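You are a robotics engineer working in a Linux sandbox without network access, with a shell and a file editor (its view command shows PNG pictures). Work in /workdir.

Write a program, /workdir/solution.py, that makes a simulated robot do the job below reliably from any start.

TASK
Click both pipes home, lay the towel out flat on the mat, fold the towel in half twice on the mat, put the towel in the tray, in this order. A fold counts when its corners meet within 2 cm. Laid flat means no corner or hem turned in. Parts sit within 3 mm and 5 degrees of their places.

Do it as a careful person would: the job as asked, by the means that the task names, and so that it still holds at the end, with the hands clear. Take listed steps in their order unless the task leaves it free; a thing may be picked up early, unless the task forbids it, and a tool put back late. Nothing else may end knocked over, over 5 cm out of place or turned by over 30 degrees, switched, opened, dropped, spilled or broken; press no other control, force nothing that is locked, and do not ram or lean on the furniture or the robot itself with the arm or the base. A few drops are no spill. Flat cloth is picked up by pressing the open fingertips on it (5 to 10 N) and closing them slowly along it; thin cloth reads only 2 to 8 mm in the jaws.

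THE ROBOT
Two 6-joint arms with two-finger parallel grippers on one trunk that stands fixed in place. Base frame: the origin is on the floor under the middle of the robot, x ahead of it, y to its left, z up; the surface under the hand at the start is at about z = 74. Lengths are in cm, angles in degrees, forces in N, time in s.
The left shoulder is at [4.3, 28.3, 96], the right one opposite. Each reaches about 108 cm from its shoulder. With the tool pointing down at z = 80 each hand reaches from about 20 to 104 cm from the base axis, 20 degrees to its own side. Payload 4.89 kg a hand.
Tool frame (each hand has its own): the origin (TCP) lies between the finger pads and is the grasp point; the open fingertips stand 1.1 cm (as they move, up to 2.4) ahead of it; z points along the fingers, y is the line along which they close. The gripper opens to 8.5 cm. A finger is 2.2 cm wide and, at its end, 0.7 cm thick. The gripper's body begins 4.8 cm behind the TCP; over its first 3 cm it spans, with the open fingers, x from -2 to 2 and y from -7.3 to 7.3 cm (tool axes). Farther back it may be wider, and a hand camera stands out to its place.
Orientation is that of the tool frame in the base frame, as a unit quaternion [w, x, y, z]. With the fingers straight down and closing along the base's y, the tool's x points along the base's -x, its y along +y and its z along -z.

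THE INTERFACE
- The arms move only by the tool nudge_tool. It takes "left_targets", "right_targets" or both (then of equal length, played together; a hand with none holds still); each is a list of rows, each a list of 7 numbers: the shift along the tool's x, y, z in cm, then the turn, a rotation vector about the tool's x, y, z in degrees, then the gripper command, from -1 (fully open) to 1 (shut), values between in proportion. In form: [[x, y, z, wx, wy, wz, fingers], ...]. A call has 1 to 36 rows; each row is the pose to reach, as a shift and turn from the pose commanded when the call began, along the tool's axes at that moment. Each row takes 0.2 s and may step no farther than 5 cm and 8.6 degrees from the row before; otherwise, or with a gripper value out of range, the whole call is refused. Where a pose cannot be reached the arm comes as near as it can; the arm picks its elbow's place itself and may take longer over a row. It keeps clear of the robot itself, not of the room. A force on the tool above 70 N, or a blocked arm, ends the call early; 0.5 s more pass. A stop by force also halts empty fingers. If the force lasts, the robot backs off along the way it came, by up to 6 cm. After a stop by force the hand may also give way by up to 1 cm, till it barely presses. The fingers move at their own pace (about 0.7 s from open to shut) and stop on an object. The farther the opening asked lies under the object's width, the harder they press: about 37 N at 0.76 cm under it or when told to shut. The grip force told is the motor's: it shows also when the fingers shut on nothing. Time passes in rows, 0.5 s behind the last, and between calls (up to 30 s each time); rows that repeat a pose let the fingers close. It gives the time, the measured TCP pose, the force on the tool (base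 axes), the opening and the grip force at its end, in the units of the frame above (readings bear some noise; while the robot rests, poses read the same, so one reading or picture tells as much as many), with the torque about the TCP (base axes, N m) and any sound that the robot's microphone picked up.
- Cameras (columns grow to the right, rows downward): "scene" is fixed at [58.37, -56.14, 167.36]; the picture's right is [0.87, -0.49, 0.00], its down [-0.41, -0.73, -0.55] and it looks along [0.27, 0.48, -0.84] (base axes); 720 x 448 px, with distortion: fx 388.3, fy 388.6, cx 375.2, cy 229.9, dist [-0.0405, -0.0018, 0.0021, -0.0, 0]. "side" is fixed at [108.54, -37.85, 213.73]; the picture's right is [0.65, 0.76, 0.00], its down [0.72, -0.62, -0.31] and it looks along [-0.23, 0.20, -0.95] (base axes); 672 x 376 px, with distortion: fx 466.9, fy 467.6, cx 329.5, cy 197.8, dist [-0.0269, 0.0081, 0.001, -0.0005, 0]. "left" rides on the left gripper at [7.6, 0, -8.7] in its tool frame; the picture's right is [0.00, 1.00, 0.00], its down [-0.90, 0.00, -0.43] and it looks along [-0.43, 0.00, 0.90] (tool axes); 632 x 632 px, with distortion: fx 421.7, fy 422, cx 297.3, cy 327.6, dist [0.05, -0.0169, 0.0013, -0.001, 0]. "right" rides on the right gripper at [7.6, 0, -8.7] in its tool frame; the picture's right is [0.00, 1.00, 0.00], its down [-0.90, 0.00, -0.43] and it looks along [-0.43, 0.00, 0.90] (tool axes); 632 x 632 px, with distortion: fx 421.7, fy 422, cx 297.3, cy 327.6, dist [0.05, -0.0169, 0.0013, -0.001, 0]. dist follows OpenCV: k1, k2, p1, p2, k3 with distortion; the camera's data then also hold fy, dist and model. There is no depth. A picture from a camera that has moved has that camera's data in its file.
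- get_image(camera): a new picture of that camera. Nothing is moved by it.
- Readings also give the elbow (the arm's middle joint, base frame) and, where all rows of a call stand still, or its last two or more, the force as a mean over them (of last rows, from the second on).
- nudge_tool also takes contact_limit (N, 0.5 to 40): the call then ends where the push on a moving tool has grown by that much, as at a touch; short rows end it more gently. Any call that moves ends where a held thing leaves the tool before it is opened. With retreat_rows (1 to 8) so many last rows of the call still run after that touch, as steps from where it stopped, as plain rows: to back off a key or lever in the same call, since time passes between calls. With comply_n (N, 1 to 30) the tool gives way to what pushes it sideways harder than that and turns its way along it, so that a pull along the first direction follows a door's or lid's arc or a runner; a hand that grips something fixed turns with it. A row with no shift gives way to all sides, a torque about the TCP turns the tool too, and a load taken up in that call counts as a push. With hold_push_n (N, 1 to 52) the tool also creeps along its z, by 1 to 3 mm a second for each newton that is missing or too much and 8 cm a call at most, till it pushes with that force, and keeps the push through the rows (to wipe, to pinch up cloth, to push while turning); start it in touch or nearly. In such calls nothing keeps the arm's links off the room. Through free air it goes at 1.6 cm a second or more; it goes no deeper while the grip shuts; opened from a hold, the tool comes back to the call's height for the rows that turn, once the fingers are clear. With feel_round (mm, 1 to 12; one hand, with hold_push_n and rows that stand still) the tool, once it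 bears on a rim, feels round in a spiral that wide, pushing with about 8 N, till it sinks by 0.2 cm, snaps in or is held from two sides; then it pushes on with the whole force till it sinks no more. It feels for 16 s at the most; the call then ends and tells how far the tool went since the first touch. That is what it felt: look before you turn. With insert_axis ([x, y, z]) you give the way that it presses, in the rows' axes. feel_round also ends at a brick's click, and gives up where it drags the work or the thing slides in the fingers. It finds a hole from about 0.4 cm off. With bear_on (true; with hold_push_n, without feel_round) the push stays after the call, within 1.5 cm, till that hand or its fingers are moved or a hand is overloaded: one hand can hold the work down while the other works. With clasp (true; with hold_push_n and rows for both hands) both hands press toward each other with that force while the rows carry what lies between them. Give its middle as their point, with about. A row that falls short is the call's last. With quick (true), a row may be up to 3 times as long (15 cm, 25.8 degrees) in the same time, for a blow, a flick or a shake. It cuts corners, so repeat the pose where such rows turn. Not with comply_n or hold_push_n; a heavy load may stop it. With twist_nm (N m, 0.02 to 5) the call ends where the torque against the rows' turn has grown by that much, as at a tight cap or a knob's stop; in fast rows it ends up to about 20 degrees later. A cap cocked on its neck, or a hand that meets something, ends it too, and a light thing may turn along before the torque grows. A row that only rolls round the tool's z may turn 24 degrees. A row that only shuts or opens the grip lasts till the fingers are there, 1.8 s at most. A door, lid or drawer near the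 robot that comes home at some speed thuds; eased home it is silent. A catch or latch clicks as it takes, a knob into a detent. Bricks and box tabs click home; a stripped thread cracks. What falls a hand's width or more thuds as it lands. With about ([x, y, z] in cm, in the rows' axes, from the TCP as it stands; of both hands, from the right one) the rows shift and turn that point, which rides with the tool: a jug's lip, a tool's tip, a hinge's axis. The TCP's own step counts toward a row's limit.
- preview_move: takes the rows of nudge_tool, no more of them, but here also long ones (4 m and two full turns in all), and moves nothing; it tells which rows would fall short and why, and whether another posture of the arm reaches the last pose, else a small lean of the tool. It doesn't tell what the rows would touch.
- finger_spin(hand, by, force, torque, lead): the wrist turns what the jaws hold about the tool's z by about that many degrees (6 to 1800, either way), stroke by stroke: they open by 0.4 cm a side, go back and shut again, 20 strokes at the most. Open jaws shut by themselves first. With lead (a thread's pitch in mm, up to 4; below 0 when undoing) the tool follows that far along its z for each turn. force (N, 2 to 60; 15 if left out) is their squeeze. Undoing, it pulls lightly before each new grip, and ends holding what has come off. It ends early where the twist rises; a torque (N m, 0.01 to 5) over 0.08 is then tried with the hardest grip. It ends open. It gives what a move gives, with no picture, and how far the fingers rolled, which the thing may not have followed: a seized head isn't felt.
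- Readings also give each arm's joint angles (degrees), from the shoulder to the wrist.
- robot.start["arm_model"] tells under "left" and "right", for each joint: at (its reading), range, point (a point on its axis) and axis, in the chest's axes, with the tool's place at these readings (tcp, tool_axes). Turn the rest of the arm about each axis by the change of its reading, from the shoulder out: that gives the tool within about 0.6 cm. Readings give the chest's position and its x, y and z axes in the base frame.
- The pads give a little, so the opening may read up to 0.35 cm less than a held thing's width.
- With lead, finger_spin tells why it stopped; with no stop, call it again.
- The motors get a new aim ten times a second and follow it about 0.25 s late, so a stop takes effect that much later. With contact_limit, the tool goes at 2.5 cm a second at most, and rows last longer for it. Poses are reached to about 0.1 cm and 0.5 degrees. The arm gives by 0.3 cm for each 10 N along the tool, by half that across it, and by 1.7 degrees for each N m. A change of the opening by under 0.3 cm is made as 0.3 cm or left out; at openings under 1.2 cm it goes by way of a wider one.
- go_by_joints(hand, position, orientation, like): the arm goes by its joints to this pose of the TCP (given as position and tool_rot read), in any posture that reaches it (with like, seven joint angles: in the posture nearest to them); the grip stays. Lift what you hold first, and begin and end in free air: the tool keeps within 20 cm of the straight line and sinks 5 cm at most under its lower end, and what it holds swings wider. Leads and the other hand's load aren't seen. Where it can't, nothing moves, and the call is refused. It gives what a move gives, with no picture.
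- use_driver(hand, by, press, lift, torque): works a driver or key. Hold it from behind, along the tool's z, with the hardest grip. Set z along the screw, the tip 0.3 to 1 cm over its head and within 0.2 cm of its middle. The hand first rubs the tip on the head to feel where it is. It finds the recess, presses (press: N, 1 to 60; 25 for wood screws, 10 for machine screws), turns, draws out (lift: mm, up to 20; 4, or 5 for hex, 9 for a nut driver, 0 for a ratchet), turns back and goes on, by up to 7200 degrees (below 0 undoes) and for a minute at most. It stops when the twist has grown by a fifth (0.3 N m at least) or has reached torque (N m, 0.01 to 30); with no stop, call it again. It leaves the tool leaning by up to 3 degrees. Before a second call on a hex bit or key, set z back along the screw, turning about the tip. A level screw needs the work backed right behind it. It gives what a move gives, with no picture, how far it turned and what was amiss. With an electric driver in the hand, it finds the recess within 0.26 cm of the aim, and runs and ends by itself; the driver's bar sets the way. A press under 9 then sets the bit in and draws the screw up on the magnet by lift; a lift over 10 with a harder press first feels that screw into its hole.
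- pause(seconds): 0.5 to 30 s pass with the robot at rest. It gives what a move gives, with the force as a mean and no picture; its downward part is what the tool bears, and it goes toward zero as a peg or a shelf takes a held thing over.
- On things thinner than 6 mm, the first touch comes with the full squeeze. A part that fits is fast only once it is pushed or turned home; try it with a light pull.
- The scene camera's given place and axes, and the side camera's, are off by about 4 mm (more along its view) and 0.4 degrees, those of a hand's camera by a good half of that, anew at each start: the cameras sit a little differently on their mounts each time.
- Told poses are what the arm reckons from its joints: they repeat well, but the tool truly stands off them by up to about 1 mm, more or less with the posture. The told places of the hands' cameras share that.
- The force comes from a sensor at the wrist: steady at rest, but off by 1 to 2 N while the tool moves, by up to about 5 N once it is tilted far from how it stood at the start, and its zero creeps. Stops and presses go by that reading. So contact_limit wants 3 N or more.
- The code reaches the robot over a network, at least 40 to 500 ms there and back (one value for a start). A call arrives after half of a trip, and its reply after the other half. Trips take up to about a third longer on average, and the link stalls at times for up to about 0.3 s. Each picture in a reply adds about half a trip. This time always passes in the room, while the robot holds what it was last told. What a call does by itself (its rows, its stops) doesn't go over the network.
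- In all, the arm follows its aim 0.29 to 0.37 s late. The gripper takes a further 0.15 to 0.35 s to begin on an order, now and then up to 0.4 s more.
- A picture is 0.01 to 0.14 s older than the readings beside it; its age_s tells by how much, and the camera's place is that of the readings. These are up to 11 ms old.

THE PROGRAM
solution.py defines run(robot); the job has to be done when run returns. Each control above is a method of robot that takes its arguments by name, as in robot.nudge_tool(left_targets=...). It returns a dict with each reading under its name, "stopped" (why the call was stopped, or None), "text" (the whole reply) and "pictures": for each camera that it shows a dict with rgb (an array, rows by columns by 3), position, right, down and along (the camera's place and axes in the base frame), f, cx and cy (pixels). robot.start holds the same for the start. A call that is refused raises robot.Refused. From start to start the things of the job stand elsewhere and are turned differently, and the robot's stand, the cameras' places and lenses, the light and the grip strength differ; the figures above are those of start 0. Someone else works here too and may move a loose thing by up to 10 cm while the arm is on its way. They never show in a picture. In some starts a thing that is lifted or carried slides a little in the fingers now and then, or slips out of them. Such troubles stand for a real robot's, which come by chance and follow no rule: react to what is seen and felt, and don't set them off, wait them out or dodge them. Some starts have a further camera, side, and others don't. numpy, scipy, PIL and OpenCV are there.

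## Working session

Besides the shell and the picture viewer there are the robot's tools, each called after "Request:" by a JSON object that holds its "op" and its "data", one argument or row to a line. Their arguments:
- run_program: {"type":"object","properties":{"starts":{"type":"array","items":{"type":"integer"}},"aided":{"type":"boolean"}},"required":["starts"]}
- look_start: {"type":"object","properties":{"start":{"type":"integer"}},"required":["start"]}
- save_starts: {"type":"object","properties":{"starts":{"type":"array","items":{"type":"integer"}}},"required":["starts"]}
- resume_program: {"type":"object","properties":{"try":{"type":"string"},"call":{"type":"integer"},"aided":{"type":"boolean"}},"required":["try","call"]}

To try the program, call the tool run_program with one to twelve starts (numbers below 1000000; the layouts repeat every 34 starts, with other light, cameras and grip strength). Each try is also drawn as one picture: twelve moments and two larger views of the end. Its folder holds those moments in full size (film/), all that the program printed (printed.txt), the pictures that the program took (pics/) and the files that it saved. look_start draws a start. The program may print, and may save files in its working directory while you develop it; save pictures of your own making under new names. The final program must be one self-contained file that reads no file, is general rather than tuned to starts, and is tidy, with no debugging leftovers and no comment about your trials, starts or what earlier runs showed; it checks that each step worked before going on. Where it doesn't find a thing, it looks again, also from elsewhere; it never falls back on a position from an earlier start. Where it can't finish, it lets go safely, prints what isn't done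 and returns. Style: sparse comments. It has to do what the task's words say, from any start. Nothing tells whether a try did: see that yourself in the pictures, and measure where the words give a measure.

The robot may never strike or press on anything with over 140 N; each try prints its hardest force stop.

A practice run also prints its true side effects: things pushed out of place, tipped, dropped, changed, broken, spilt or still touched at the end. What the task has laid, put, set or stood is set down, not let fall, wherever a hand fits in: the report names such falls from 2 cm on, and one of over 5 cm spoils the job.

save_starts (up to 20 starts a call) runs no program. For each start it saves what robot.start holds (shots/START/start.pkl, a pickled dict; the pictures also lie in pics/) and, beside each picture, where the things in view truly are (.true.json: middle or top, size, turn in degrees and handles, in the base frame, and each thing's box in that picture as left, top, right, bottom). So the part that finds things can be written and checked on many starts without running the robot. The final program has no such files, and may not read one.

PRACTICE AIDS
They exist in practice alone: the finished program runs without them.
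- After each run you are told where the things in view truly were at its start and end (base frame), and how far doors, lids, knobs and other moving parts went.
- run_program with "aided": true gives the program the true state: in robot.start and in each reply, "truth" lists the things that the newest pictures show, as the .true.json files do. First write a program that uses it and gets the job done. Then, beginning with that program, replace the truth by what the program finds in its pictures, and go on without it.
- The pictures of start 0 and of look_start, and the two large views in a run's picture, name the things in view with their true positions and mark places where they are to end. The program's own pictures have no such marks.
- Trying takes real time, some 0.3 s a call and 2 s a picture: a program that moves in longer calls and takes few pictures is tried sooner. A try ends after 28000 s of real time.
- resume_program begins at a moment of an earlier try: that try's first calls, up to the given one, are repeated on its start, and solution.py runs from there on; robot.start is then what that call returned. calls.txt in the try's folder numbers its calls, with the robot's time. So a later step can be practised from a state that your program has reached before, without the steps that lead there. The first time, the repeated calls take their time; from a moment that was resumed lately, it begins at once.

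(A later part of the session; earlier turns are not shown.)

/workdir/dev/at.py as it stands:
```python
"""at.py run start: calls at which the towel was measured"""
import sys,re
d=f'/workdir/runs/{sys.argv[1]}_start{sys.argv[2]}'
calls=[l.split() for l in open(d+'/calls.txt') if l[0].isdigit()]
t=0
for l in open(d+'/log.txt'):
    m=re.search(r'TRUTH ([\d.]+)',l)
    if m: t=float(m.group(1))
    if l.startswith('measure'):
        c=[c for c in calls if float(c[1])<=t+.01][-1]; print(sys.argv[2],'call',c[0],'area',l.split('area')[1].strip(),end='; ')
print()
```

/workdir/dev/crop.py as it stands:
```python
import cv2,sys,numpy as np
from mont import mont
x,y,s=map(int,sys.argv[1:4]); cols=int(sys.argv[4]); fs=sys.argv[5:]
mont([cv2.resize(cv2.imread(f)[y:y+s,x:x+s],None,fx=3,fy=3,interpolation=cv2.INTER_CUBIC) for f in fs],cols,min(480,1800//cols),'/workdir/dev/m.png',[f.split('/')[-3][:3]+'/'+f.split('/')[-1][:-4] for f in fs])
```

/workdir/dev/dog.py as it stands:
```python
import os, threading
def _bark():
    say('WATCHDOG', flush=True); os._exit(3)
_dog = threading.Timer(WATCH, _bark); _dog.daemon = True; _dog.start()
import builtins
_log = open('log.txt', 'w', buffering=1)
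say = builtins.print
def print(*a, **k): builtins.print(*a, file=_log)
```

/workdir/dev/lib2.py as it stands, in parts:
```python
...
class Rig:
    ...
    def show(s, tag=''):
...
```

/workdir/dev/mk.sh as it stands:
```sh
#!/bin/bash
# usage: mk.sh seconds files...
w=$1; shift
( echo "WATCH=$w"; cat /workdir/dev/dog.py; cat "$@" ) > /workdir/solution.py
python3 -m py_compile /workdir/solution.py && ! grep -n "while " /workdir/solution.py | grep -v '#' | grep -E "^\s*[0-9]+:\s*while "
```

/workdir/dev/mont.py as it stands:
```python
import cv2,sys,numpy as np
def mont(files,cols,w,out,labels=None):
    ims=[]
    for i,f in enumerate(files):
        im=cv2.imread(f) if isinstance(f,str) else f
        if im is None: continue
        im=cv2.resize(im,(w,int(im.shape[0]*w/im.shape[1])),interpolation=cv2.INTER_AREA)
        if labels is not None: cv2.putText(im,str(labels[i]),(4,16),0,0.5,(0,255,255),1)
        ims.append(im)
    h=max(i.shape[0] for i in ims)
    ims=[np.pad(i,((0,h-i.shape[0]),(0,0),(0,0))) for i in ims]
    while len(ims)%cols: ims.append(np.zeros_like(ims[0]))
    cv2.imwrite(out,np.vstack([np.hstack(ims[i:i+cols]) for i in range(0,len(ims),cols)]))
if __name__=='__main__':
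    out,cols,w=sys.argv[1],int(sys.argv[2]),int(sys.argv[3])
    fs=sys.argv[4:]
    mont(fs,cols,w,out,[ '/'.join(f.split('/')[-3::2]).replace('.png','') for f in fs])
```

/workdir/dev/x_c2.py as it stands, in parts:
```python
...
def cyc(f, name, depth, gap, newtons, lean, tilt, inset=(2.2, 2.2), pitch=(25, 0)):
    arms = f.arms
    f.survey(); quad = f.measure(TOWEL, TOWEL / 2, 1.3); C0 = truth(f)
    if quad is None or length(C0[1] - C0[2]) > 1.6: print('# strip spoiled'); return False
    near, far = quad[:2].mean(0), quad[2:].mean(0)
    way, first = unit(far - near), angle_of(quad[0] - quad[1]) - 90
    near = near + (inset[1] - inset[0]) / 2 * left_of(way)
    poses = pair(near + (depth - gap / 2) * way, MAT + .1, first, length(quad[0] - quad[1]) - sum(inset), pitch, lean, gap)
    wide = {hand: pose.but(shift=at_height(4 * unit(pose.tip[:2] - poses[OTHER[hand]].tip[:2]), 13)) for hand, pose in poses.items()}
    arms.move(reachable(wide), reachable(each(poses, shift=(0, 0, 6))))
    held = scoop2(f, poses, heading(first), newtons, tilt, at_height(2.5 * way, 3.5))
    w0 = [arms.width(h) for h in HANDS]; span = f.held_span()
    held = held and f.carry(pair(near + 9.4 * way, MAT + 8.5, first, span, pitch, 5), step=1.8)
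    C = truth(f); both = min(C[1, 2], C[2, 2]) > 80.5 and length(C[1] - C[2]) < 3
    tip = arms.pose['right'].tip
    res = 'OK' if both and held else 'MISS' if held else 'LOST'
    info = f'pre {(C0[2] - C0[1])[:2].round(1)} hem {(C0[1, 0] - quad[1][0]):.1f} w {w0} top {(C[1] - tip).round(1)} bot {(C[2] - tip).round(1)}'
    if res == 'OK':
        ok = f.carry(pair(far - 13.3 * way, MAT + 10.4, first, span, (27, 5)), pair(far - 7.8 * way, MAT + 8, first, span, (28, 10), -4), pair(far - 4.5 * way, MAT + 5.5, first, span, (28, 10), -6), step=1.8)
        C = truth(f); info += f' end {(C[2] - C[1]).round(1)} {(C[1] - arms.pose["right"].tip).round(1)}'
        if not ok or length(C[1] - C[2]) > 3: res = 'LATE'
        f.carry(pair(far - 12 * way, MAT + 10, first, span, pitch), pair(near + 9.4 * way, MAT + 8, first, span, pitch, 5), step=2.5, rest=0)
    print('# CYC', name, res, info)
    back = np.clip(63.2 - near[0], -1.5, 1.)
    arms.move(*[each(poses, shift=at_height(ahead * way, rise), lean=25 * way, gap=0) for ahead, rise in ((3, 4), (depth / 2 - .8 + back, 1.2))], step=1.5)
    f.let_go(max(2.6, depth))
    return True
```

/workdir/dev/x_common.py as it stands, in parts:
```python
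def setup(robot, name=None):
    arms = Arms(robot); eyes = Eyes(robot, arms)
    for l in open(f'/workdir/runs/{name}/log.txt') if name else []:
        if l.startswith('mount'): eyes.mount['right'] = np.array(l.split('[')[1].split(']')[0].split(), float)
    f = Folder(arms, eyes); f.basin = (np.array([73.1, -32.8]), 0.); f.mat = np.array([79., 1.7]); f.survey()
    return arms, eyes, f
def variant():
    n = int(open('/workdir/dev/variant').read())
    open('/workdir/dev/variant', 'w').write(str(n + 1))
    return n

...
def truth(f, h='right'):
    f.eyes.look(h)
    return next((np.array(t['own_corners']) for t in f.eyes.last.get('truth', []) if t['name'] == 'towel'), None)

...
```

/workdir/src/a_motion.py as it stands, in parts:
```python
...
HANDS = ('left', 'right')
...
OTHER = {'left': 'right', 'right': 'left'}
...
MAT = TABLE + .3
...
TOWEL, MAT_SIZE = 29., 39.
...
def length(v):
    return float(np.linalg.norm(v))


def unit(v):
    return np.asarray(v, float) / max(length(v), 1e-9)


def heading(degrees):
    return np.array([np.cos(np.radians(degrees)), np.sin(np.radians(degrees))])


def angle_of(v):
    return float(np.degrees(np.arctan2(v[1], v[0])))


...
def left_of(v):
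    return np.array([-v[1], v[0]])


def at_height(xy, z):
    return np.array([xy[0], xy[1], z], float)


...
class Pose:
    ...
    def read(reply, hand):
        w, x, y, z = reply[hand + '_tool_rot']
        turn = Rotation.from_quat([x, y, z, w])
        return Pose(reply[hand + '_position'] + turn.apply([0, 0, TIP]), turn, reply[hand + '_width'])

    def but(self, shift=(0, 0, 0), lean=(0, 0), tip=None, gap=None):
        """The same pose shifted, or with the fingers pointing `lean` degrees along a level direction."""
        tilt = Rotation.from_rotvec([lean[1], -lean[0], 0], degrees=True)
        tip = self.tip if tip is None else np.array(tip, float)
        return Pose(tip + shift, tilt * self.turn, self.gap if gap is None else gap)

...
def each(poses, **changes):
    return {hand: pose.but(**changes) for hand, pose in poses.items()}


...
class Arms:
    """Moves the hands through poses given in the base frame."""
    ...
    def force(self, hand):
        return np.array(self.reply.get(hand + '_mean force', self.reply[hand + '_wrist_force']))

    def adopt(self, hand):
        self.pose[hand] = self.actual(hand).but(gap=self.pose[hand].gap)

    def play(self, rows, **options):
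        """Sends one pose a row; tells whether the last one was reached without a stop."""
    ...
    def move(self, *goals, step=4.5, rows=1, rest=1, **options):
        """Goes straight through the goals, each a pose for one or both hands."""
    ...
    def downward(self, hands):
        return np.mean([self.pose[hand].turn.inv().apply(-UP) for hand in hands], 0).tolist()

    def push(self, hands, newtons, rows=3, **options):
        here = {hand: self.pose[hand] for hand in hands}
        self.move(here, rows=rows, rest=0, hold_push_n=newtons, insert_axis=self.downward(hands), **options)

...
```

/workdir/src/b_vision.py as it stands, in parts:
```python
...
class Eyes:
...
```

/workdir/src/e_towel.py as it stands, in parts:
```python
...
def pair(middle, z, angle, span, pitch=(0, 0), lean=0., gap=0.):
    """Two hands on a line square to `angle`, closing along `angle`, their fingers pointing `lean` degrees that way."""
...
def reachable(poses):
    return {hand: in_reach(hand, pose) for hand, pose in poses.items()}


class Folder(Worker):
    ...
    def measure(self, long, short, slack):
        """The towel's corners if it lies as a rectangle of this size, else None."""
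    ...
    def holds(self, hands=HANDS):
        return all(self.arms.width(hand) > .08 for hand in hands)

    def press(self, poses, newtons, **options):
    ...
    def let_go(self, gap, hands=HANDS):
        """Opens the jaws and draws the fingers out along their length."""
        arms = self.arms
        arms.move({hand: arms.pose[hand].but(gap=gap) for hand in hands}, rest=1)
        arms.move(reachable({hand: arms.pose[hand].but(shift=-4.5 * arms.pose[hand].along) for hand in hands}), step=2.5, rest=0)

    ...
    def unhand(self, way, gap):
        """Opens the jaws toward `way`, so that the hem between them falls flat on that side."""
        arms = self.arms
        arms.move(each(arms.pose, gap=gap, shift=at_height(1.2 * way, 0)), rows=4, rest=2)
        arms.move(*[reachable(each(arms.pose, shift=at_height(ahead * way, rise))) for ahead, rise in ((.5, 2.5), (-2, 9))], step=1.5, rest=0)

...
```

```bash
cd /workdir; for s in 071_start125 071_start139 055_start130; do sed -n '/area 4[0-9][0-9]/,/^# top/p' runs/$s/log.txt | grep -v -e blob -e lies_as | sed -e 's/, .top.*//' -e 's/F\[[^]]*\]//g' | cut -c1-230; echo; done
```

```text
measure [[62.2, 6.6], [62.4, -8.1], [92.0, -8.3], [91.7, 6.3]] sides [14.6 29.6 14.6 29.5] diag 33.3 32.6 strays [0.4 0.3] area 432
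   PUSHROWS 8 dt 2.3 {'left': ([0.07, -0.23, 0.05], 0.2, [-2.32, -0.1, 13.52]), 'right': ([0.04, -0.02, 0.12], 0.28, [-2.45, 1.54, 15.14])} ["left joints allow a turn about the tool's z of: [100.0, -250.0]", "right joints allow a 
pinched t 212.5 | l [66.77, 4.28, 77.77]  w0.2 | r [66.95, -6.1, 77.13]  w0.28  
carried t 214.4 | l [71.63, 4.32, 82.75]  w0.2 | r [71.75, -5.99, 82.83]  w0.28  
      TRUTH 214.4 towel ([[91.6, -8.0, 75.2], [71.8, -7.8, 84.4], [71.7, -7.4, 84.2], [91.4, -7.8, 74.8]]
left behind 0.0 188
carried t 217.6 | l [87.17, 4.24, 79.79]  w0.16 | r [87.43, -6.12, 79.87]  w0.28  
      TRUTH 217.6 towel ([[91.6, -8.1, 75.2], [87.7, -8.1, 81.1], [87.6, -7.7, 81.0], [91.4, -7.8, 74.8]]
# shift [0.4 0.4 0.4 0.4 0.4 0.5 0.5 0.5 0.5]
# shift [0.4 0.3 0.3 0.3 0.3 0.3]
carried t 219.4 | l [89.64, 4.54, 76.3]  w0.16 | r [89.82, -5.82, 76.38]  w0.28  
      TRUTH 227.0 towel ([[91.7, -8.1, 74.6], [94.1, -8.4, 74.4], [93.7, -8.1, 74.9], [91.5, -7.8, 74.4]]
measure [[78.7, 6.7], [78.3, -8.1], [94.3, -8.1], [94.6, 6.7]] sides [14.8 16.  14.7 15.9] diag 21.5 22.0 strays [1.6 0.3] area 232
# top [-0.1 -0.5] -2 0.99

measure [[62.1, 6.1], [62.1, -8.4], [91.7, -8.6], [91.3, 5.9]] sides [14.6 29.5 14.5 29.2] diag 33.1 32.5 strays [0.4 0.3] area 427
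   PUSHROWS 8 dt 2.4 {'left': ([0.02, -0.1, 0.08], 0.23, [-3.54, 2.78, 13.29]), 'right': ([0.08, -0.05, 0.12], 0.81, [-4.15, -0.38, 14.8])} ["left joints allow a turn about the tool's z of: [100.0, -250.0]", "right joints allow a 
pinched t 243.9 | l [66.79, 3.76, 77.73]  w0.2 | r [66.71, -6.53, 77.2]  w0.33  
carried t 246.0 | l [71.47, 3.96, 82.73]  w0.2 | r [71.51, -6.26, 82.84]  w0.33  
      TRUTH 246.0 towel ([[92.0, -8.3, 75.3], [71.6, -8.1, 84.1], [71.5, -7.7, 83.6], [91.9, -7.9, 74.9]]
left behind 0.0 205
carried t 249.7 | l [86.91, 3.74, 79.7]  w0.2 | r [87.09, -6.41, 79.9]  w0.33  
      TRUTH 249.7 towel ([[92.3, -8.2, 75.3], [87.4, -8.4, 80.9], [87.2, -7.9, 80.5], [92.2, -7.8, 74.9]]
# shift [-0.4 -0.4 -0.3 -0.3 -0.3 -0.3 -0.2 -0.2 -0.2]
# shift [0.5 0.5 0.4 0.4 0.3 0.3]
carried t 251.9 | l [89.91, 4.19, 76.2]  w0.2 | r [90.18, -6.02, 76.41]  w0.33  
      TRUTH 260.0 towel ([[93.6, -7.6, 74.9], [93.3, -7.6, 75.1], [92.5, -7.0, 75.5], [93.4, -7.3, 74.5]]
measure [[76.6, 4.8], [78.6, -9.9], [93.0, -7.8], [90.9, 6.6]] sides [14.8 14.6 14.6 14.4] diag 20.7 20.6 strays [0.5 0.2] area 213
# top [-0.8 -0.4] 6 1.0

measure [[62.4, 6.6], [62.4, -8.1], [92.3, -8.3], [92.2, 6.5]] sides [14.7 29.9 14.8 29.9] diag 33.4 33.2 strays [0.3 0.2] area 441
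pinched t 238.1 | l [66.88, 4.41, 78.14]  w0.16 | r [66.94, -6.09, 77.73]  w0.28  
carried t 239.9 | l [71.69, 4.48, 82.8]  w0.16 | r [71.71, -6.02, 82.82]  w0.28  
      TRUTH 239.9 towel ([[92.2, -8.2, 75.3], [71.7, -7.9, 84.1], [71.6, -7.8, 83.6], [92.0, -8.0, 74.9]]
left behind 0.0 63
carried t 243.8 | l [87.7, 4.4, 79.79]  w0.16 | r [87.69, -6.14, 79.71]  w0.28  
      TRUTH 243.8 towel ([[92.2, -8.1, 75.3], [87.9, -8.2, 80.5], [87.7, -7.9, 80.2], [92.0, -8.0, 74.9]]
# shift [-0.2 -0.2 -0.1 -0.1 -0.1 -0.1 -0.1  0.   0. ]
# shift [0.2 0.2 0.2 0.2 0.1 0.1]
carried t 246.0 | l [90.59, 4.63, 76.3]  w0.16 | r [90.6, -5.94, 76.31]  w0.28  
      TRUTH 254.2 towel ([[93.1, -8.0, 75.0], [93.7, -7.7, 75.0], [93.1, -7.1, 75.5], [92.9, -7.9, 74.6]]
measure [[78.5, 5.9], [79.4, -9.2], [94.2, -7.8], [92.9, 6.7]] sides [15.1 14.9 14.6 14.5] diag 20.9 20.9 strays [0.4 0.2] area 218
# top [-0.4 -0.2] 4 1.0
```

```bash
cd /workdir; grep -n -B1 -A6 "^1[0-9][0-9] 217" runs/071_start125/calls.txt | head -12; cat > dev/x3.py <<'EOF'
def run(robot):
    arms = Arms(robot); eyes = Eyes(robot, arms); f = Folder(arms, eyes)
    eyes.colour['right'] = (np.array([-.3, -.3]), 100.)
    arms.pose = each(arms.pose, gap=0); way = heading(-.5); truth(f); arms.show('held')
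    base = dict(arms.pose)
    for k in (1, 2, 3, 4):
        arms.move(each(base, gap=.75 * k, shift=at_height(.3 * k * way, 0)), rest=1); truth(f); arms.show('open')
    for ahead, rise in ((.25, 1.25), (.25, 1.25), (-1, 3)):
        arms.move(reachable(each(arms.pose, shift=at_height(ahead * way, rise))), step=1.5, rest=0); truth(f); arms.show('up')
EOF
dev/mk.sh 900 src/[a-y]_*.py dev/hook.py dev/x_common.py dev/x3.py
```

```text
114-114 214.4 s get_image
115:115 217.6 s nudge_tool
116:116 217.7 s get_image
117-117 219.4 s nudge_tool
118-118 221.2 s nudge_tool
119-119 223.3 s nudge_tool
120-120 227.0 s nudge_tool
121-121 227.2 s get_image
122-122 230.9 s nudge_tool
```

Request:
{"op": "resume_program", "data": {
  "try": "071_start125",
  "call": 117,
  "aided": true
}}

```text
start 125: the program ran to its end; ended at 230 s after 15 calls; force stops 0; side effects: none; picture: runs/072_start125/film.png
truly, at the start (base frame, cm): overflow pipe middle [96.9, -27.3, 76.6], turned 174.0 degrees; overflow pipe middle [96.2, -34.2, 76.6], turned 174.0 degrees; towel middle [77.6, 34.7, 75.7], its own corners [[74.4, 43.0, 74.1], [81.9, 38.4, 74.1], [79.9, 20.9, 74.5], [66.4, 36.3, 74.2]], 32% lying open; mat top [79.0, 1.7, 74.3], turned -90.0 degrees; wet tray top [73.1, -32.8, 74.4], turned -90.0 degrees
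truly, at the end (base frame, cm): overflow pipe middle [87.0, -27.6, 76.4], turned 170.0 degrees; overflow pipe middle [87.1, -37.6, 76.4], turned 173.0 degrees; towel middle [85.9, -1.1, 74.7], its own corners [[91.7, -8.0, 74.6], [94.1, -8.4, 74.4], [93.7, -8.2, 75.0], [91.5, -7.8, 74.4]], 28% lying open; mat top [79.0, 1.7, 74.3], turned -90.0 degrees; wet tray top [73.2, -32.7, 74.4], turned -89.0 degrees; pipe holder middle [96.5, -30.8, 74.8], turned -96.0 degrees; tray middle [76.1, -32.7, 75.4], turned -89.0 degrees; leaflet middle [112.4, -33.7, 87.3], turned -85.0 degrees
```

```bash
cd /workdir; sed -e 's/, .top.*//' -e 's/F\[[^]]*\]//g' -e 's/overflow.*towel//' runs/072_start125/log.txt | cut -c1-200; cd dev; python3 crop.py 100 250 382 4 $(ls ../runs/072_start125/pics/*right.png | tail -8)
```

```text
      TRUTH 219.4  ([[91.7, -8.0, 75.0], [90.1, -7.8, 77.5], [89.9, -7.4, 77.5], [91.5, -7.8, 74.4]]
held t 219.4 | l [89.64, 4.55, 76.29]  w0.16 | r [89.82, -5.83, 76.38]  w0.28  
      TRUTH 221.3 towel ([[91.7, -8.0, 75.1], [90.5, -8.0, 77.7], [90.2, -7.5, 77.4], [91.5, -7.8, 74.6]]
open t 221.3 | l [89.89, 4.61, 76.29]  w0.76 | r [90.13, -5.82, 76.39]  w0.76  
      TRUTH 223.1 towel ([[91.7, -8.0, 74.8], [91.2, -8.1, 77.7], [90.2, -7.6, 77.4], [91.5, -7.8, 74.4]]
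open t 223.1 | l [90.16, 4.56, 76.33]  w1.48 | r [90.37, -5.84, 76.37]  w1.48  
      TRUTH 224.9 towel ([[91.7, -8.0, 75.0], [91.9, -8.2, 77.6], [90.0, -7.6, 77.6], [91.5, -7.8, 74.5]]
open t 224.9 | l [90.51, 4.59, 76.28]  w2.28 | r [90.7, -5.85, 76.4]  w2.28  
      TRUTH 226.2 towel ([[91.7, -8.0, 75.0], [92.6, -8.1, 77.4], [90.0, -7.5, 77.7], [91.5, -7.8, 74.6]]
open t 226.2 | l [90.76, 4.53, 76.28]  w2.96 | r [90.99, -5.85, 76.37]  w2.96  
      TRUTH 227.2 towel ([[91.7, -8.0, 74.6], [94.1, -8.4, 74.4], [93.7, -8.2, 75.0], [91.5, -7.8, 74.4]]
up t 227.2 | l [91.08, 4.61, 77.45]  w2.96 | r [91.24, -5.82, 77.58]  w2.96  
up t 228.3 | l [91.36, 4.55, 78.74]  w2.96 | r [91.48, -5.88, 78.78]  w2.96  
up t 229.7 | l [90.35, 4.56, 81.77]  w2.96 | r [90.44, -5.89, 81.84]  w2.96  
```

View /workdir/dev/m.png

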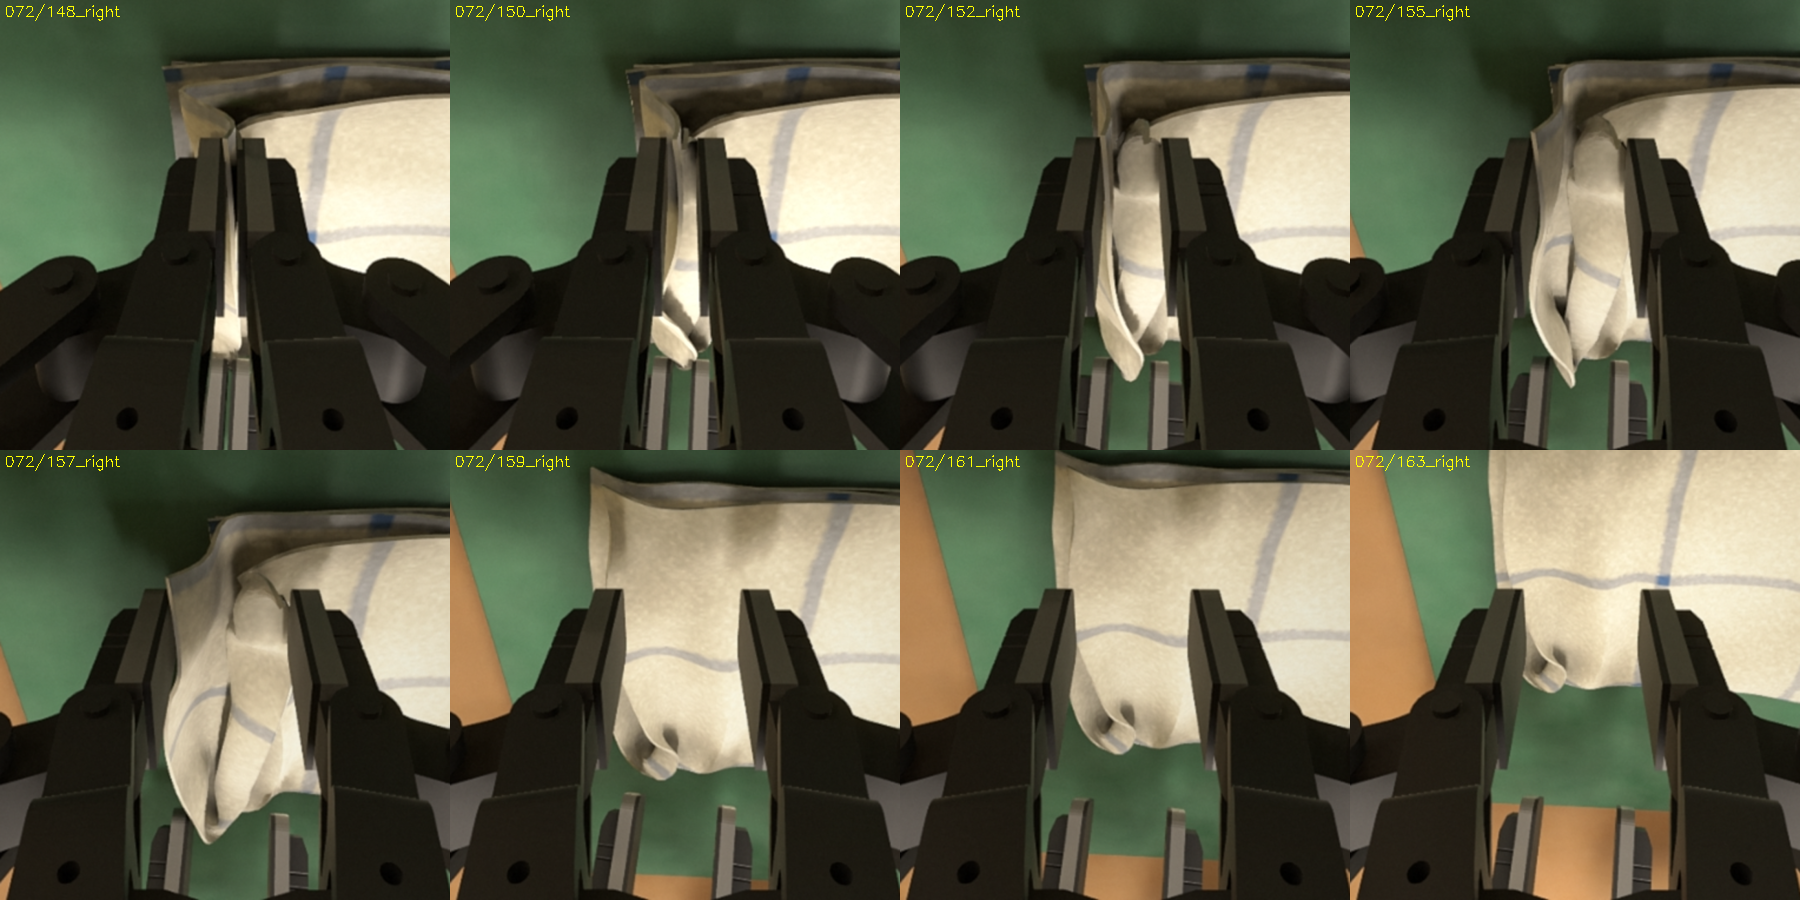

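```bash
cd /workdir; python3 dev/at.py 071 129; python3 dev/at.py 071 132; python3 - <<'EOF'
import glob,re,ast,numpy as np
for d in sorted(glob.glob('/workdir/runs/0[4-7]*_start*')):
    if d.split('/')[-1][:3] not in('055','068','071'): continue
    Q=C=None
    for l in open(d+'/log.txt'):
        m=re.search(r"towel \((\[\[.*?\]\])",l)
        if m: C=np.array(ast.literal_eval(m.group(1)))
        if l.startswith('measure'):
            a=float(l.split('area')[1]); q=np.array(ast.literal_eval(l[8:l.index(' sides')]))
            if a>700: Q=q; CF=C
            elif a>380 and Q is not None:
                L,R=(Q[0]+Q[3])/2,(Q[1]+Q[2])/2; u=(L-R)/np.linalg.norm(L-R)
                print(f'{d[-3:]} pred {u@(Q[1]-Q[2])-.25:.2f} true {u@(CF[2]-CF[1])[:2]-.25:.2f} got {C[2,0]-C[1,0]:.1f} {C[3,0]-C[0,0]:.1f}',end=' | '); break
EOF
cat > dev/x3.py <<'EOF'
def scoop2(f, poses, way, newtons, tilt, lift):
    arms = f.arms
    f.press(poses, newtons); gap = max(pose.gap for pose in poses.values())
    if DRAG:
        arms.move({hand: arms.pose[hand].but(shift=at_height(DRAG * way * (hand == 'right'), 0)) for hand in poses}, rows=3, hold_push_n=newtons, insert_axis=arms.downward(poses), bear_on=True)
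    C = truth(f); print('# pressed', C[1], C[2])
    steps = [(g, gap - max(g, .6)) for g in [*np.arange(gap - .35, 1.25, -.35), 0, 0, 0, 0]]
    rows = {hand: [arms.pose[hand].but(gap=g, shift=at_height(shut / 2 * way, 0), lean=tilt * shut / (gap - .6) * way) for g, shut in steps] for hand in poses}
    arms.play(rows, hold_push_n=newtons, insert_axis=arms.downward(poses))
    lifted = arms.move({hand: arms.pose[hand].but(shift=lift, gap=0) for hand in poses}, step=.9)
    for hand in poses: arms.adopt(hand)
    return lifted and f.holds(poses)
def run(robot):
    global DRAG
    arms, eyes, f = setup(robot, '071_start129')
    for name, DRAG, v in (('drag', .7, (2.3, 3.7, 15, 3, 3)), ('drag', .7, (2.3, 3.7, 15, 3, 3)), ('B', 0, (2.3, 3, 15, 4, 2))):
        if not cyc(f, name, *v): break
EOF
python3 - <<'EOF'
s=open('/workdir/dev/x_c2.py').read()
s=s.replace("""    arms.move(*[each(poses, shift=at_height(ahead * way, rise), lean=25 * way, gap=0) for ahead, rise in ((3, 4), (depth / 2 - .8 + back, 1.2))], step=1.5)
    f.let_go(max(2.6, depth))""","""    arms.move(*[each(poses, shift=at_height(ahead * way, rise), gap=0) for ahead, rise in ((5, 4.5), (gap / 2 + .8, 1.6))], step=1.5)
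    f.unhand(-way, 3)""")
open('/workdir/dev/x_c2.py','w').write(s)
EOF
dev/mk.sh 900 src/[a-y]_*.py dev/hook.py dev/x_common.py dev/x_c2.py dev/x3.py
```

```text
129 call 41 area 268; 129 call 79 area 826; 129 call 88 area 847; 129 call 88 area 847; 129 call 102 area 426; 129 call 116 area 417; 129 call 116 area 417; 129 call 131 area 418; 129 call 131 area 418; 129 call 145 area 418; 129 call 145 area 418; 129 call 145 area 418; 
132 call 40 area 269; 132 call 79 area 823; 132 call 88 area 852; 132 call 88 area 852; 132 call 102 area 427; 132 call 116 area 428; 132 call 116 area 428; 132 call 130 area 422; 132 call 130 area 422; 132 call 144 area 414; 132 call 144 area 414; 132 call 144 area 414; 
128 pred -0.28 true -0.24 got -0.1 0.0 | 129 pred -0.21 true -0.30 got -0.3 -0.1 | 130 pred -0.86 true -0.65 got -0.4 -0.2 | 131 pred -0.78 true -0.63 got -0.6 -0.2 | 132 pred -0.47 true -0.34 got -0.2 0.2 | 133 pred -0.87 true -0.54 got -0.5 -0.4 | 112 pred -0.20 true -0.29 got -0.3 0.1 | 113 pred -0.06 true -0.03 got 0.0 0.1 | 114 pred -0.61 true -0.59 got -0.2 0.0 | 115 pred -0.69 true -0.54 got -0.5 -0.2 | 116 pred -0.85 true -0.65 got -0.3 -0.1 | 117 pred -0.81 true -0.79 got -0.2 -0.2 | 118 pred -0.70 true -0.88 got -0.7 0.0 | 119 pred -0.61 true -1.10 got -0.2 -0.1 | 120 pred -0.51 true -0.50 got -0.2 0.0 | 121 pred -0.82 true -0.30 got -0.3 -0.4 | 122 pred -0.81 true -0.90 got -0.3 -0.1 | 123 pred -0.50 true -0.27 got -0.3 0.0 | 124 pred -0.41 true -0.38 got -0.3 0.1 | 125 pred -0.73 true -0.69 got -0.3 -0.2 | 128 pred -0.60 true -0.59 got -0.3 -0.2 | 129 pred -0.36 true -0.44 got 0.0 0.0 | 130 pred -1.01 true -0.89 got -0.4 -0.2 | 131 pred -0.12 true -0.18 got -0.2 0.0 | 132 pred 0.04 true -0.03 got 0.1 0.2 | 134 pred -1.07 true -1.13 got -0.6 -0.2 | 137 pred -0.93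 true -0.91 got -0.4 -0.1 | 139 pred -0.77 true -0.73 got -0.6 -0.1 | 142 pred -0.57 true -0.53 got -0.4 -0.2 | 145 pred -0.53 true -0.58 got -0.3 -0.2 | 
```

Request:
{"op": "resume_program", "data": {
  "try": "071_start129",
  "call": 102,
  "aided": true
}}

```text
start 129: the program ran to its end; ended at 223 s after 21 calls; force stops 0; side effects: none; picture: runs/073_start129/film.png
truly, at the start (base frame, cm): overflow pipe middle [95.1, -23.8, 76.6], turned -180.0 degrees; overflow pipe middle [95.2, -30.8, 76.6], turned -180.0 degrees; towel middle [77.6, 34.7, 75.7], its own corners [[74.4, 43.0, 74.1], [81.9, 38.4, 74.1], [79.9, 20.9, 74.5], [66.4, 36.3, 74.2]], 32% lying open; mat top [79.0, 1.7, 74.3], turned -90.0 degrees; wet tray top [73.1, -32.8, 74.4], turned -90.0 degrees; tray middle [76.0, -32.8, 75.4], turned -90.0 degrees; pipe holder middle [95.2, -27.3, 74.8], turned -90.0 degrees
truly, at the end (base frame, cm): overflow pipe middle [87.1, -27.7, 76.4], turned -179.0 degrees; overflow pipe middle [87.1, -37.7, 76.4], turned -179.0 degrees; towel middle [77.4, -0.8, 74.6], its own corners [[92.2, -7.0, 75.3], [63.6, -8.2, 74.6], [63.1, -7.4, 74.7], [92.1, -6.6, 74.9]], 49% lying open; mat top [79.0, 1.7, 74.3], turned -90.0 degrees; wet tray top [73.2, -32.8, 74.4], turned -90.0 degrees
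```

```bash
cd /workdir; grep -E '^#|NOT' runs/073_start129/log.txt | cut -c1-200; grep -A12 "area 426" runs/071_start129/log.txt | sed -e 's/, .top.*//' | cut -c1-180
```

```text
# pressed [63.5 -8.2 75.1] [63.4 -7.8 74.4]
# CYC drag MISS pre [0.  0.4] hem 0.3 w [0.25, 0.19] top [-0.2 -2.4  1.5] bot [-7.1  3.6 -8.4]
# strip spoiled
measure [[62.6, 6.6], [63.1, -7.9], [92.1, -7.9], [92.1, 6.6]] sides [14.5 29.1 14.5 29.6] diag 32.9 32.5 strays [0.3 0.3] area 426
lies_as [(0, 24), (0, 16)]
   PUSHROWS 8 dt 2.3 {'left': ([0.08, -0.24, 0.04], 0.25, [-1.23, -0.99, 14.02]), 'right': ([-0.02, -0.04, 0.1], 0.19, [-3.69, 1.39, 15.32])} ["left joints allow a turn about the t
pinched t 205.6 | l [67.24, 4.29, 77.61] F[-0.5, -0.9, -0.9] w0.19 | r [67.54, -5.98, 77.33] F[-0.6, 1.0, -0.6] w0.19  
carried t 207.4 | l [72.07, 4.43, 82.8] F[-0.5, -0.9, -0.8] w0.19 | r [72.39, -5.84, 82.75] F[-0.1, 0.9, -1.0] w0.19  
      TRUTH 207.4 towel ([[91.9, -7.8, 75.3], [72.3, -7.5, 84.2], [64.0, -2.4, 74.8], [91.9, -7.4, 74.9]]
left behind 56.0 186
      TRUTH 217.7 towel ([[91.1, -6.9, 75.3], [61.7, -7.6, 74.8], [61.9, -6.9, 74.6], [91.1, -6.5, 74.9]]
   blob [125.1 -22.1] 262 0.0 1.0 False
   blob [76.4  0. ] 417 0.122 0.99 True
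measure [[61.8, 6.7], [61.9, -7.8], [91.0, -6.8], [90.4, 7.7]] sides [14.5 29.1 14.5 28.7] diag 32.2 32.4 strays [0.6 0.3] area 417
measure [[61.8, 6.7], [61.9, -7.8], [91.0, -6.8], [90.4, 7.7]] sides [14.5 29.1 14.5 28.7] diag 32.2 32.4 strays [0.6 0.3] area 417
lies_as [(0, 24), (0, 17)]
```

```bash
cd /workdir; cat > dev/x4.py <<'EOF'
def slow(f, depth, gap, newtons, lean, tilt, inset=(2.2, 2.2), pitch=(25, 0)):
    arms = f.arms
    quad = f.measure(TOWEL, TOWEL / 2, 1.3); C0 = truth(f)
    near, far = quad[:2].mean(0), quad[2:].mean(0)
    way, first = unit(far - near), angle_of(quad[0] - quad[1]) - 90
    near = near + (inset[1] - inset[0]) / 2 * left_of(way)
    poses = pair(near + (depth - gap / 2) * way, MAT + .1, first, length(quad[0] - quad[1]) - sum(inset), pitch, lean, gap)
    wide = {hand: pose.but(shift=at_height(4 * unit(pose.tip[:2] - poses[OTHER[hand]].tip[:2]), 13)) for hand, pose in poses.items()}
    arms.move(reachable(wide), reachable(each(poses, shift=(0, 0, 6))))
    f.press(poses, newtons, bear_on=True); truth(f); arms.show('pressed')
    base = dict(arms.pose); way = heading(first)
    for g in [*np.arange(gap - .35, 1.25, -.35), 0]:
        shut = gap - max(g, .6)
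        rows = {hand: [base[hand].but(tip=at_height(base[hand].tip[:2], arms.pose[hand].tip[2]), gap=g, shift=at_height(shut / 2 * way, 0), lean=tilt * shut / (gap - .6) * way)] * 3 for hand in poses}
        arms.play(rows, hold_push_n=newtons, insert_axis=arms.downward(poses), bear_on=True); truth(f); arms.show(f'g{g:.2f}')
    arms.move({hand: arms.pose[hand].but(shift=at_height(2.5 * way, 3.5), gap=0) for hand in poses}, step=.9); truth(f); arms.show('lifted')
def run(robot):
    arms, eyes, f = setup(robot, '071_start129')
    slow(f, 2.3, 3., 15, 4, 2)
EOF
dev/mk.sh 900 src/[a-y]_*.py dev/hook.py dev/x_common.py dev/x4.py
```

```text
(no output)
```

Request:
{"op": "resume_program", "data": {
  "try": "071_start129",
  "call": 102,
  "aided": true
}}

```text
start 129: the program ran to its end; ended at 213 s after 20 calls; force stops 0; side effects: wick is still touched; picture: runs/074_start129/film.png
truly, at the start (base frame, cm): overflow pipe middle [95.1, -23.8, 76.6], turned -180.0 degrees; overflow pipe middle [95.2, -30.8, 76.6], turned -180.0 degrees; towel middle [77.6, 34.7, 75.7], its own corners [[74.4, 43.0, 74.1], [81.9, 38.4, 74.1], [79.9, 20.9, 74.5], [66.4, 36.3, 74.2]], 32% lying open; mat top [79.0, 1.7, 74.3], turned -90.0 degrees; wet tray top [73.1, -32.8, 74.4], turned -90.0 degrees; tray middle [76.0, -32.8, 75.4], turned -90.0 degrees; pipe holder middle [95.2, -27.3, 74.8], turned -90.0 degrees
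truly, at the end (base frame, cm): overflow pipe middle [87.1, -27.7, 76.4], turned -179.0 degrees; overflow pipe middle [87.1, -37.7, 76.4], turned -179.0 degrees; towel middle [77.9, -0.7, 74.8], its own corners [[92.0, -7.7, 75.3], [67.4, -7.1, 77.3], [63.6, -6.3, 74.6], [92.0, -7.3, 74.9]], 47% lying open; mat top [79.0, 1.7, 74.3], turned -90.0 degrees; wet tray top [73.2, -32.8, 74.4], turned -90.0 degrees; tray middle [76.1, -32.8, 75.4], turned -90.0 degrees; pipe holder middle [95.2, -27.3, 74.8], turned -90.0 degrees
```

```bash
cd /workdir; grep -v -e blob -e measure runs/074_start129/log.txt | sed -e 's/, .top.*//' -e 's/overflow.*towel//' | cut -c1-200; cd dev; python3 crop.py 190 330 220 4 $(ls ../runs/074_start129/pics/*right.png | tail -7)
```

```text
      TRUTH 194.6  ([[92.2, -8.1, 75.3], [63.3, -8.1, 74.7], [63.3, -7.7, 74.4], [92.2, -7.7, 74.9]]
      TRUTH 202.8 towel ([[92.2, -8.1, 75.3], [63.2, -8.1, 75.0], [63.2, -7.7, 74.4], [92.2, -7.7, 74.9]]
pressed t 202.8 | l [63.45, 4.34, 74.82] F[-2.7, 3.9, 14.8] w3.04 | r [63.81, -5.69, 74.39] F[-5.6, 3.5, 19.0] w3.07  
      TRUTH 204.2 towel ([[92.1, -8.0, 75.3], [63.2, -8.1, 75.0], [63.2, -7.7, 74.4], [92.1, -7.6, 74.9]]
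g2.65 t 204.2 | l [63.46, 4.32, 74.84] F[-6.4, 4.2, 14.2] w2.76 | r [63.93, -5.71, 74.41] F[-5.6, 0.1, 15.8] w2.76  
      TRUTH 205.6 towel ([[92.1, -8.0, 75.3], [63.2, -8.0, 75.0], [63.2, -7.7, 74.4], [92.1, -7.6, 74.9]]
g2.30 t 205.6 | l [63.78, 4.27, 74.86] F[-6.3, 1.5, 13.3] w2.2 | r [64.17, -5.74, 74.44] F[-5.9, -0.1, 15.4] w2.36  
      TRUTH 207.7 towel ([[92.1, -8.0, 75.3], [63.6, -8.0, 75.1], [63.5, -7.7, 74.4], [92.1, -7.6, 74.9]]
g1.95 t 207.7 | l [64.02, 4.33, 74.88] F[-4.8, 0.2, 12.9] w1.89 | r [64.39, -5.72, 74.47] F[-3.9, -1.1, 15.6] w1.8  
      TRUTH 209.1 towel ([[92.1, -8.0, 75.3], [63.8, -8.1, 75.1], [63.7, -7.7, 74.4], [92.1, -7.6, 74.9]]
g1.60 t 209.1 | l [64.23, 4.34, 74.87] F[-5.8, 0.5, 15.0] w1.49 | r [64.59, -5.65, 74.46] F[-1.8, -0.7, 14.4] w1.64  
      TRUTH 211.2 towel ([[91.9, -7.8, 75.3], [64.3, -7.2, 74.7], [64.6, -7.4, 74.3], [91.9, -7.4, 74.9]]
g0.00 t 211.2 | l [64.85, 4.37, 74.89] F[-0.2, -1.0, 12.9] w0.19 | r [65.05, -5.52, 74.52] F[-3.3, 1.3, 15.5] w0.56  
      TRUTH 213.2 towel ([[92.0, -7.7, 75.3], [67.4, -7.1, 77.3], [63.6, -6.3, 74.6], [92.0, -7.3, 74.9]]
lifted t 213.2 | l [67.27, 4.42, 77.57] F[-0.4, 0.0, -1.1] w0.19 | r [67.42, -5.59, 77.23] F[-0.3, 0.3, -0.3] w0.15  
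```

View /workdir/dev/m.png

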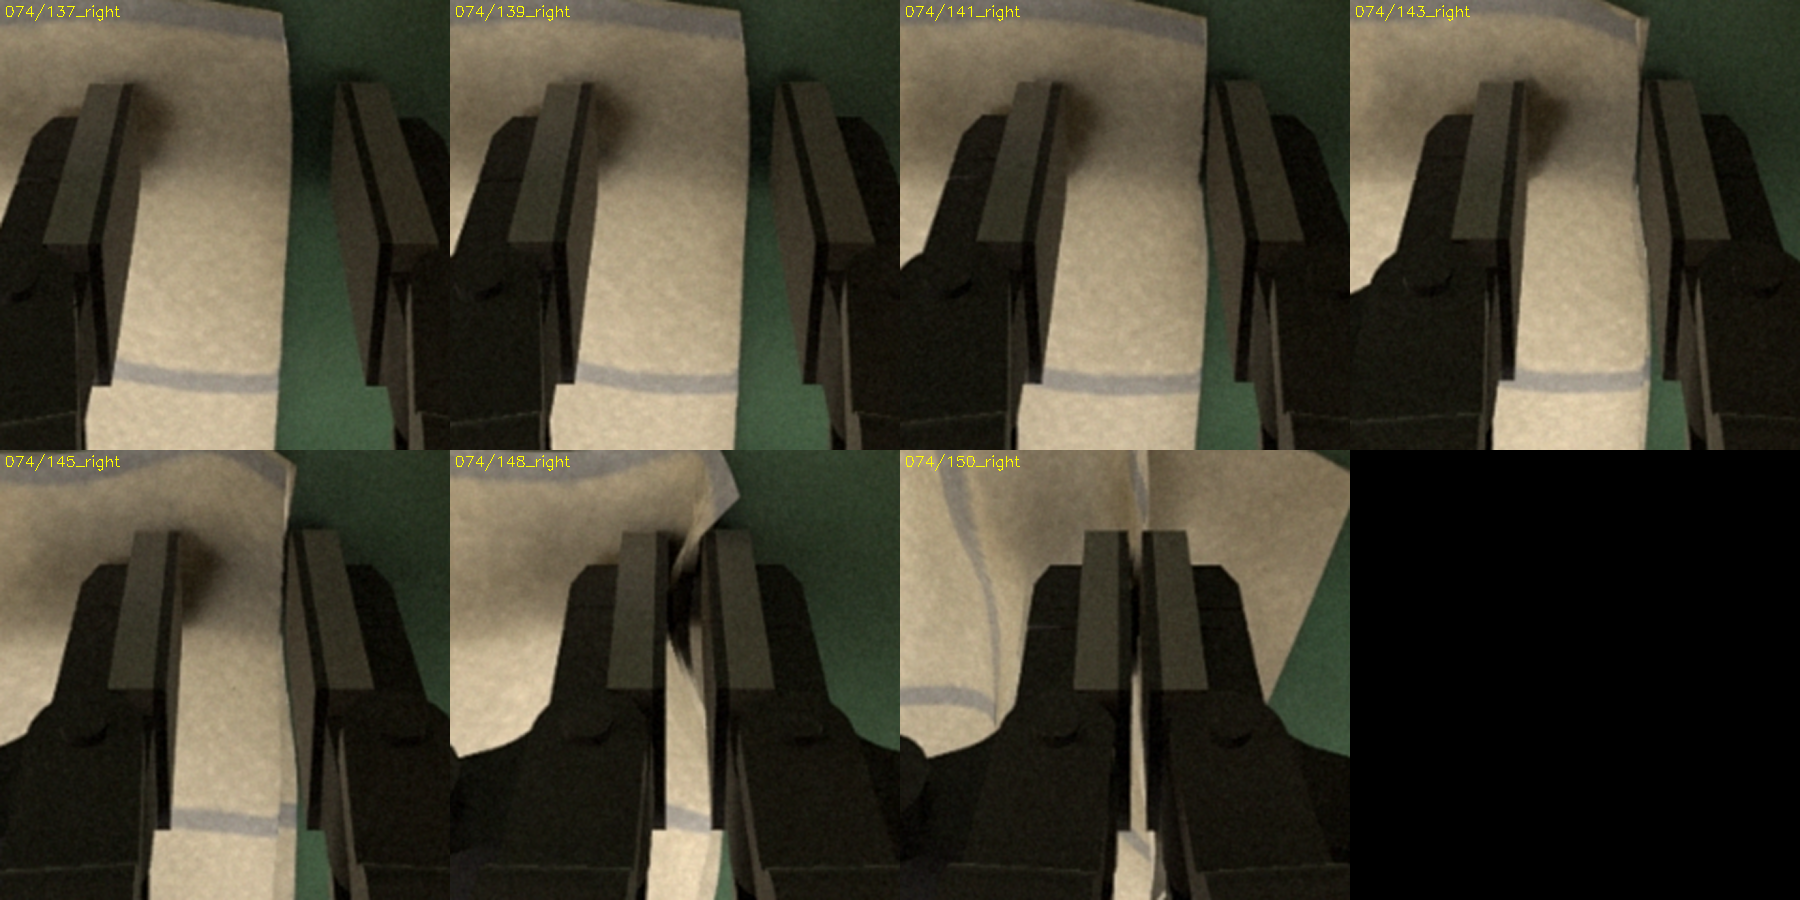

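```bash
cd /workdir; cat > dev/x3.py <<'EOF'
def closing(f, poses, hands, way, newtons, tilt, **o):
    arms = f.arms; gap = max(pose.gap for pose in poses.values())
    steps = [(g, gap - max(g, .6)) for g in [*np.arange(gap - .35, 1.25, -.35), 0, 0, 0, 0, 0]]
    rows = {hand: [arms.pose[hand].but(gap=g, shift=at_height(shut / 2 * way, 0), lean=tilt * shut / (gap - .6) * way) for g, shut in steps] for hand in hands}
    arms.play(rows, hold_push_n=newtons, insert_axis=arms.downward(hands), **o)
def scoop2(f, poses, way, newtons, tilt, lift):
    arms = f.arms
    f.press(poses, newtons if not SEQ else 10); C = truth(f); print('# pressed', C[1], C[2], arms.reply['right_ft_torque'], arms.force('right'))
    if SEQ:
        arms.push(['right'], 8, bear_on=True)
        closing(f, poses, ['left'], way, 12, 2); C = truth(f); print('# left shut', C[1], C[2])
        arms.move({'left': arms.pose['left'].but(gap=0, shift=at_height(.3 * way, SEQ))}, step=.7); C = truth(f); print('# left up', C[1], C[2])
        closing(f, poses, ['right'], way, newtons, tilt)
        arms.move({'right': arms.pose['right'].but(gap=0, shift=at_height(.3 * way, SEQ))}, step=.7, rest=0); lift = lift - at_height(.3 * way, SEQ)
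    else: closing(f, poses, HANDS, way, newtons, tilt)
    lifted = arms.move({hand: arms.pose[hand].but(shift=lift, gap=0) for hand in poses}, step=.9)
    for hand in poses: arms.adopt(hand)
    return lifted and f.holds(poses)
def run(robot):
    global SEQ
    arms, eyes, f = setup(robot, '071_start129')
    name, SEQ, v = [('hard', 0, (2.3, 3, 28, 2.5, 2)), ('seq', 1.5, (2.3, 3, 15, 3.5, 2)), ('C', 0, (2.9, 3.6, 15, 2.5, 2.5))][variant()]
    cyc(f, name, *v) and cyc(f, name, *v)
EOF
echo 0 > dev/variant; dev/mk.sh 900 src/[a-y]_*.py dev/hook.py dev/x_common.py dev/x_c2.py dev/x3.py
```

```text
(no output)
```

Request:
{"op": "resume_program", "data": {
  "try": "071_start129",
  "call": 102,
  "aided": true
}}

```text
start 129: the program ran to its end; ended at 242 s after 32 calls; force stops 0; side effects: none; picture: runs/075_start129/film.png
truly, at the start (base frame, cm): overflow pipe middle [95.1, -23.8, 76.6], turned -180.0 degrees; overflow pipe middle [95.2, -30.8, 76.6], turned -180.0 degrees; towel middle [77.6, 34.7, 75.7], its own corners [[74.4, 43.0, 74.1], [81.9, 38.4, 74.1], [79.9, 20.9, 74.5], [66.4, 36.3, 74.2]], 32% lying open; mat top [79.0, 1.7, 74.3], turned -90.0 degrees; wet tray top [73.1, -32.8, 74.4], turned -90.0 degrees; tray middle [76.0, -32.8, 75.4], turned -90.0 degrees; pipe holder middle [95.2, -27.3, 74.8], turned -90.0 degrees
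truly, at the end (base frame, cm): overflow pipe middle [87.1, -27.7, 76.4], turned -179.0 degrees; overflow pipe middle [87.1, -37.7, 76.4], turned -179.0 degrees; towel middle [77.6, -1.0, 74.6], its own corners [[92.2, -7.5, 75.3], [64.2, -8.2, 75.8], [63.2, -7.3, 74.5], [92.2, -7.0, 74.9]], 48% lying open; mat top [79.0, 1.7, 74.3], turned -90.0 degrees; wet tray top [73.2, -32.8, 74.4], turned -90.0 degrees; tray middle [76.1, -32.8, 75.4], turned -90.0 degrees; pipe holder middle [95.2, -27.3, 74.8], turned -90.0 degrees
```

Request:
{"op": "resume_program", "data": {
  "try": "071_start129",
  "call": 102,
  "aided": true
}}

```text
start 129: the program ran to its end; ended at 262 s after 47 calls; force stops 0; side effects: none; picture: runs/076_start129/film.png
truly, at the start (base frame, cm): overflow pipe middle [95.1, -23.8, 76.6], turned -180.0 degrees; overflow pipe middle [95.2, -30.8, 76.6], turned -180.0 degrees; towel middle [77.6, 34.7, 75.7], its own corners [[74.4, 43.0, 74.1], [81.9, 38.4, 74.1], [79.9, 20.9, 74.5], [66.4, 36.3, 74.2]], 32% lying open; mat top [79.0, 1.7, 74.3], turned -90.0 degrees; wet tray top [73.1, -32.8, 74.4], turned -90.0 degrees; tray middle [76.0, -32.8, 75.4], turned -90.0 degrees; pipe holder middle [95.2, -27.3, 74.8], turned -90.0 degrees
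truly, at the end (base frame, cm): overflow pipe middle [87.1, -27.7, 76.4], turned -179.0 degrees; overflow pipe middle [87.1, -37.7, 76.4], turned -179.0 degrees; towel middle [77.5, -0.6, 74.7], its own corners [[91.8, -7.4, 75.3], [63.9, -7.8, 75.1], [63.9, -7.0, 74.8], [91.8, -7.0, 74.9]], 47% lying open; mat top [79.0, 1.7, 74.3], turned -90.0 degrees; wet tray top [73.2, -32.8, 74.4], turned -90.0 degrees; tray middle [76.1, -32.8, 75.4], turned -90.0 degrees; pipe holder middle [95.2, -27.3, 74.8], turned -90.0 degrees
```

Request:
{"op": "resume_program", "data": {
  "try": "071_start129",
  "call": 102,
  "aided": true
}}

```text
start 129: the program ran to its end; ended at 253 s after 38 calls; force stops 0; side effects: none; picture: runs/077_start129/film.png
truly, at the start (base frame, cm): overflow pipe middle [95.1, -23.8, 76.6], turned -180.0 degrees; overflow pipe middle [95.2, -30.8, 76.6], turned -180.0 degrees; towel middle [77.6, 34.7, 75.7], its own corners [[74.4, 43.0, 74.1], [81.9, 38.4, 74.1], [79.9, 20.9, 74.5], [66.4, 36.3, 74.2]], 32% lying open; mat top [79.0, 1.7, 74.3], turned -90.0 degrees; wet tray top [73.1, -32.8, 74.4], turned -90.0 degrees; tray middle [76.0, -32.8, 75.4], turned -90.0 degrees; pipe holder middle [95.2, -27.3, 74.8], turned -90.0 degrees
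truly, at the end (base frame, cm): overflow pipe middle [87.1, -27.7, 76.4], turned -179.0 degrees; overflow pipe middle [87.1, -37.7, 76.4], turned -179.0 degrees; towel middle [77.6, -1.2, 74.6], its own corners [[92.7, -7.4, 75.3], [64.4, -7.6, 76.3], [63.9, -8.2, 75.3], [92.7, -7.0, 74.9]], 49% lying open; mat top [79.0, 1.7, 74.3], turned -90.0 degrees; wet tray top [73.2, -32.8, 74.4], turned -90.0 degrees; tray middle [76.1, -32.8, 75.4], turned -90.0 degrees; pipe holder middle [95.2, -27.3, 74.8], turned -90.0 degrees
```

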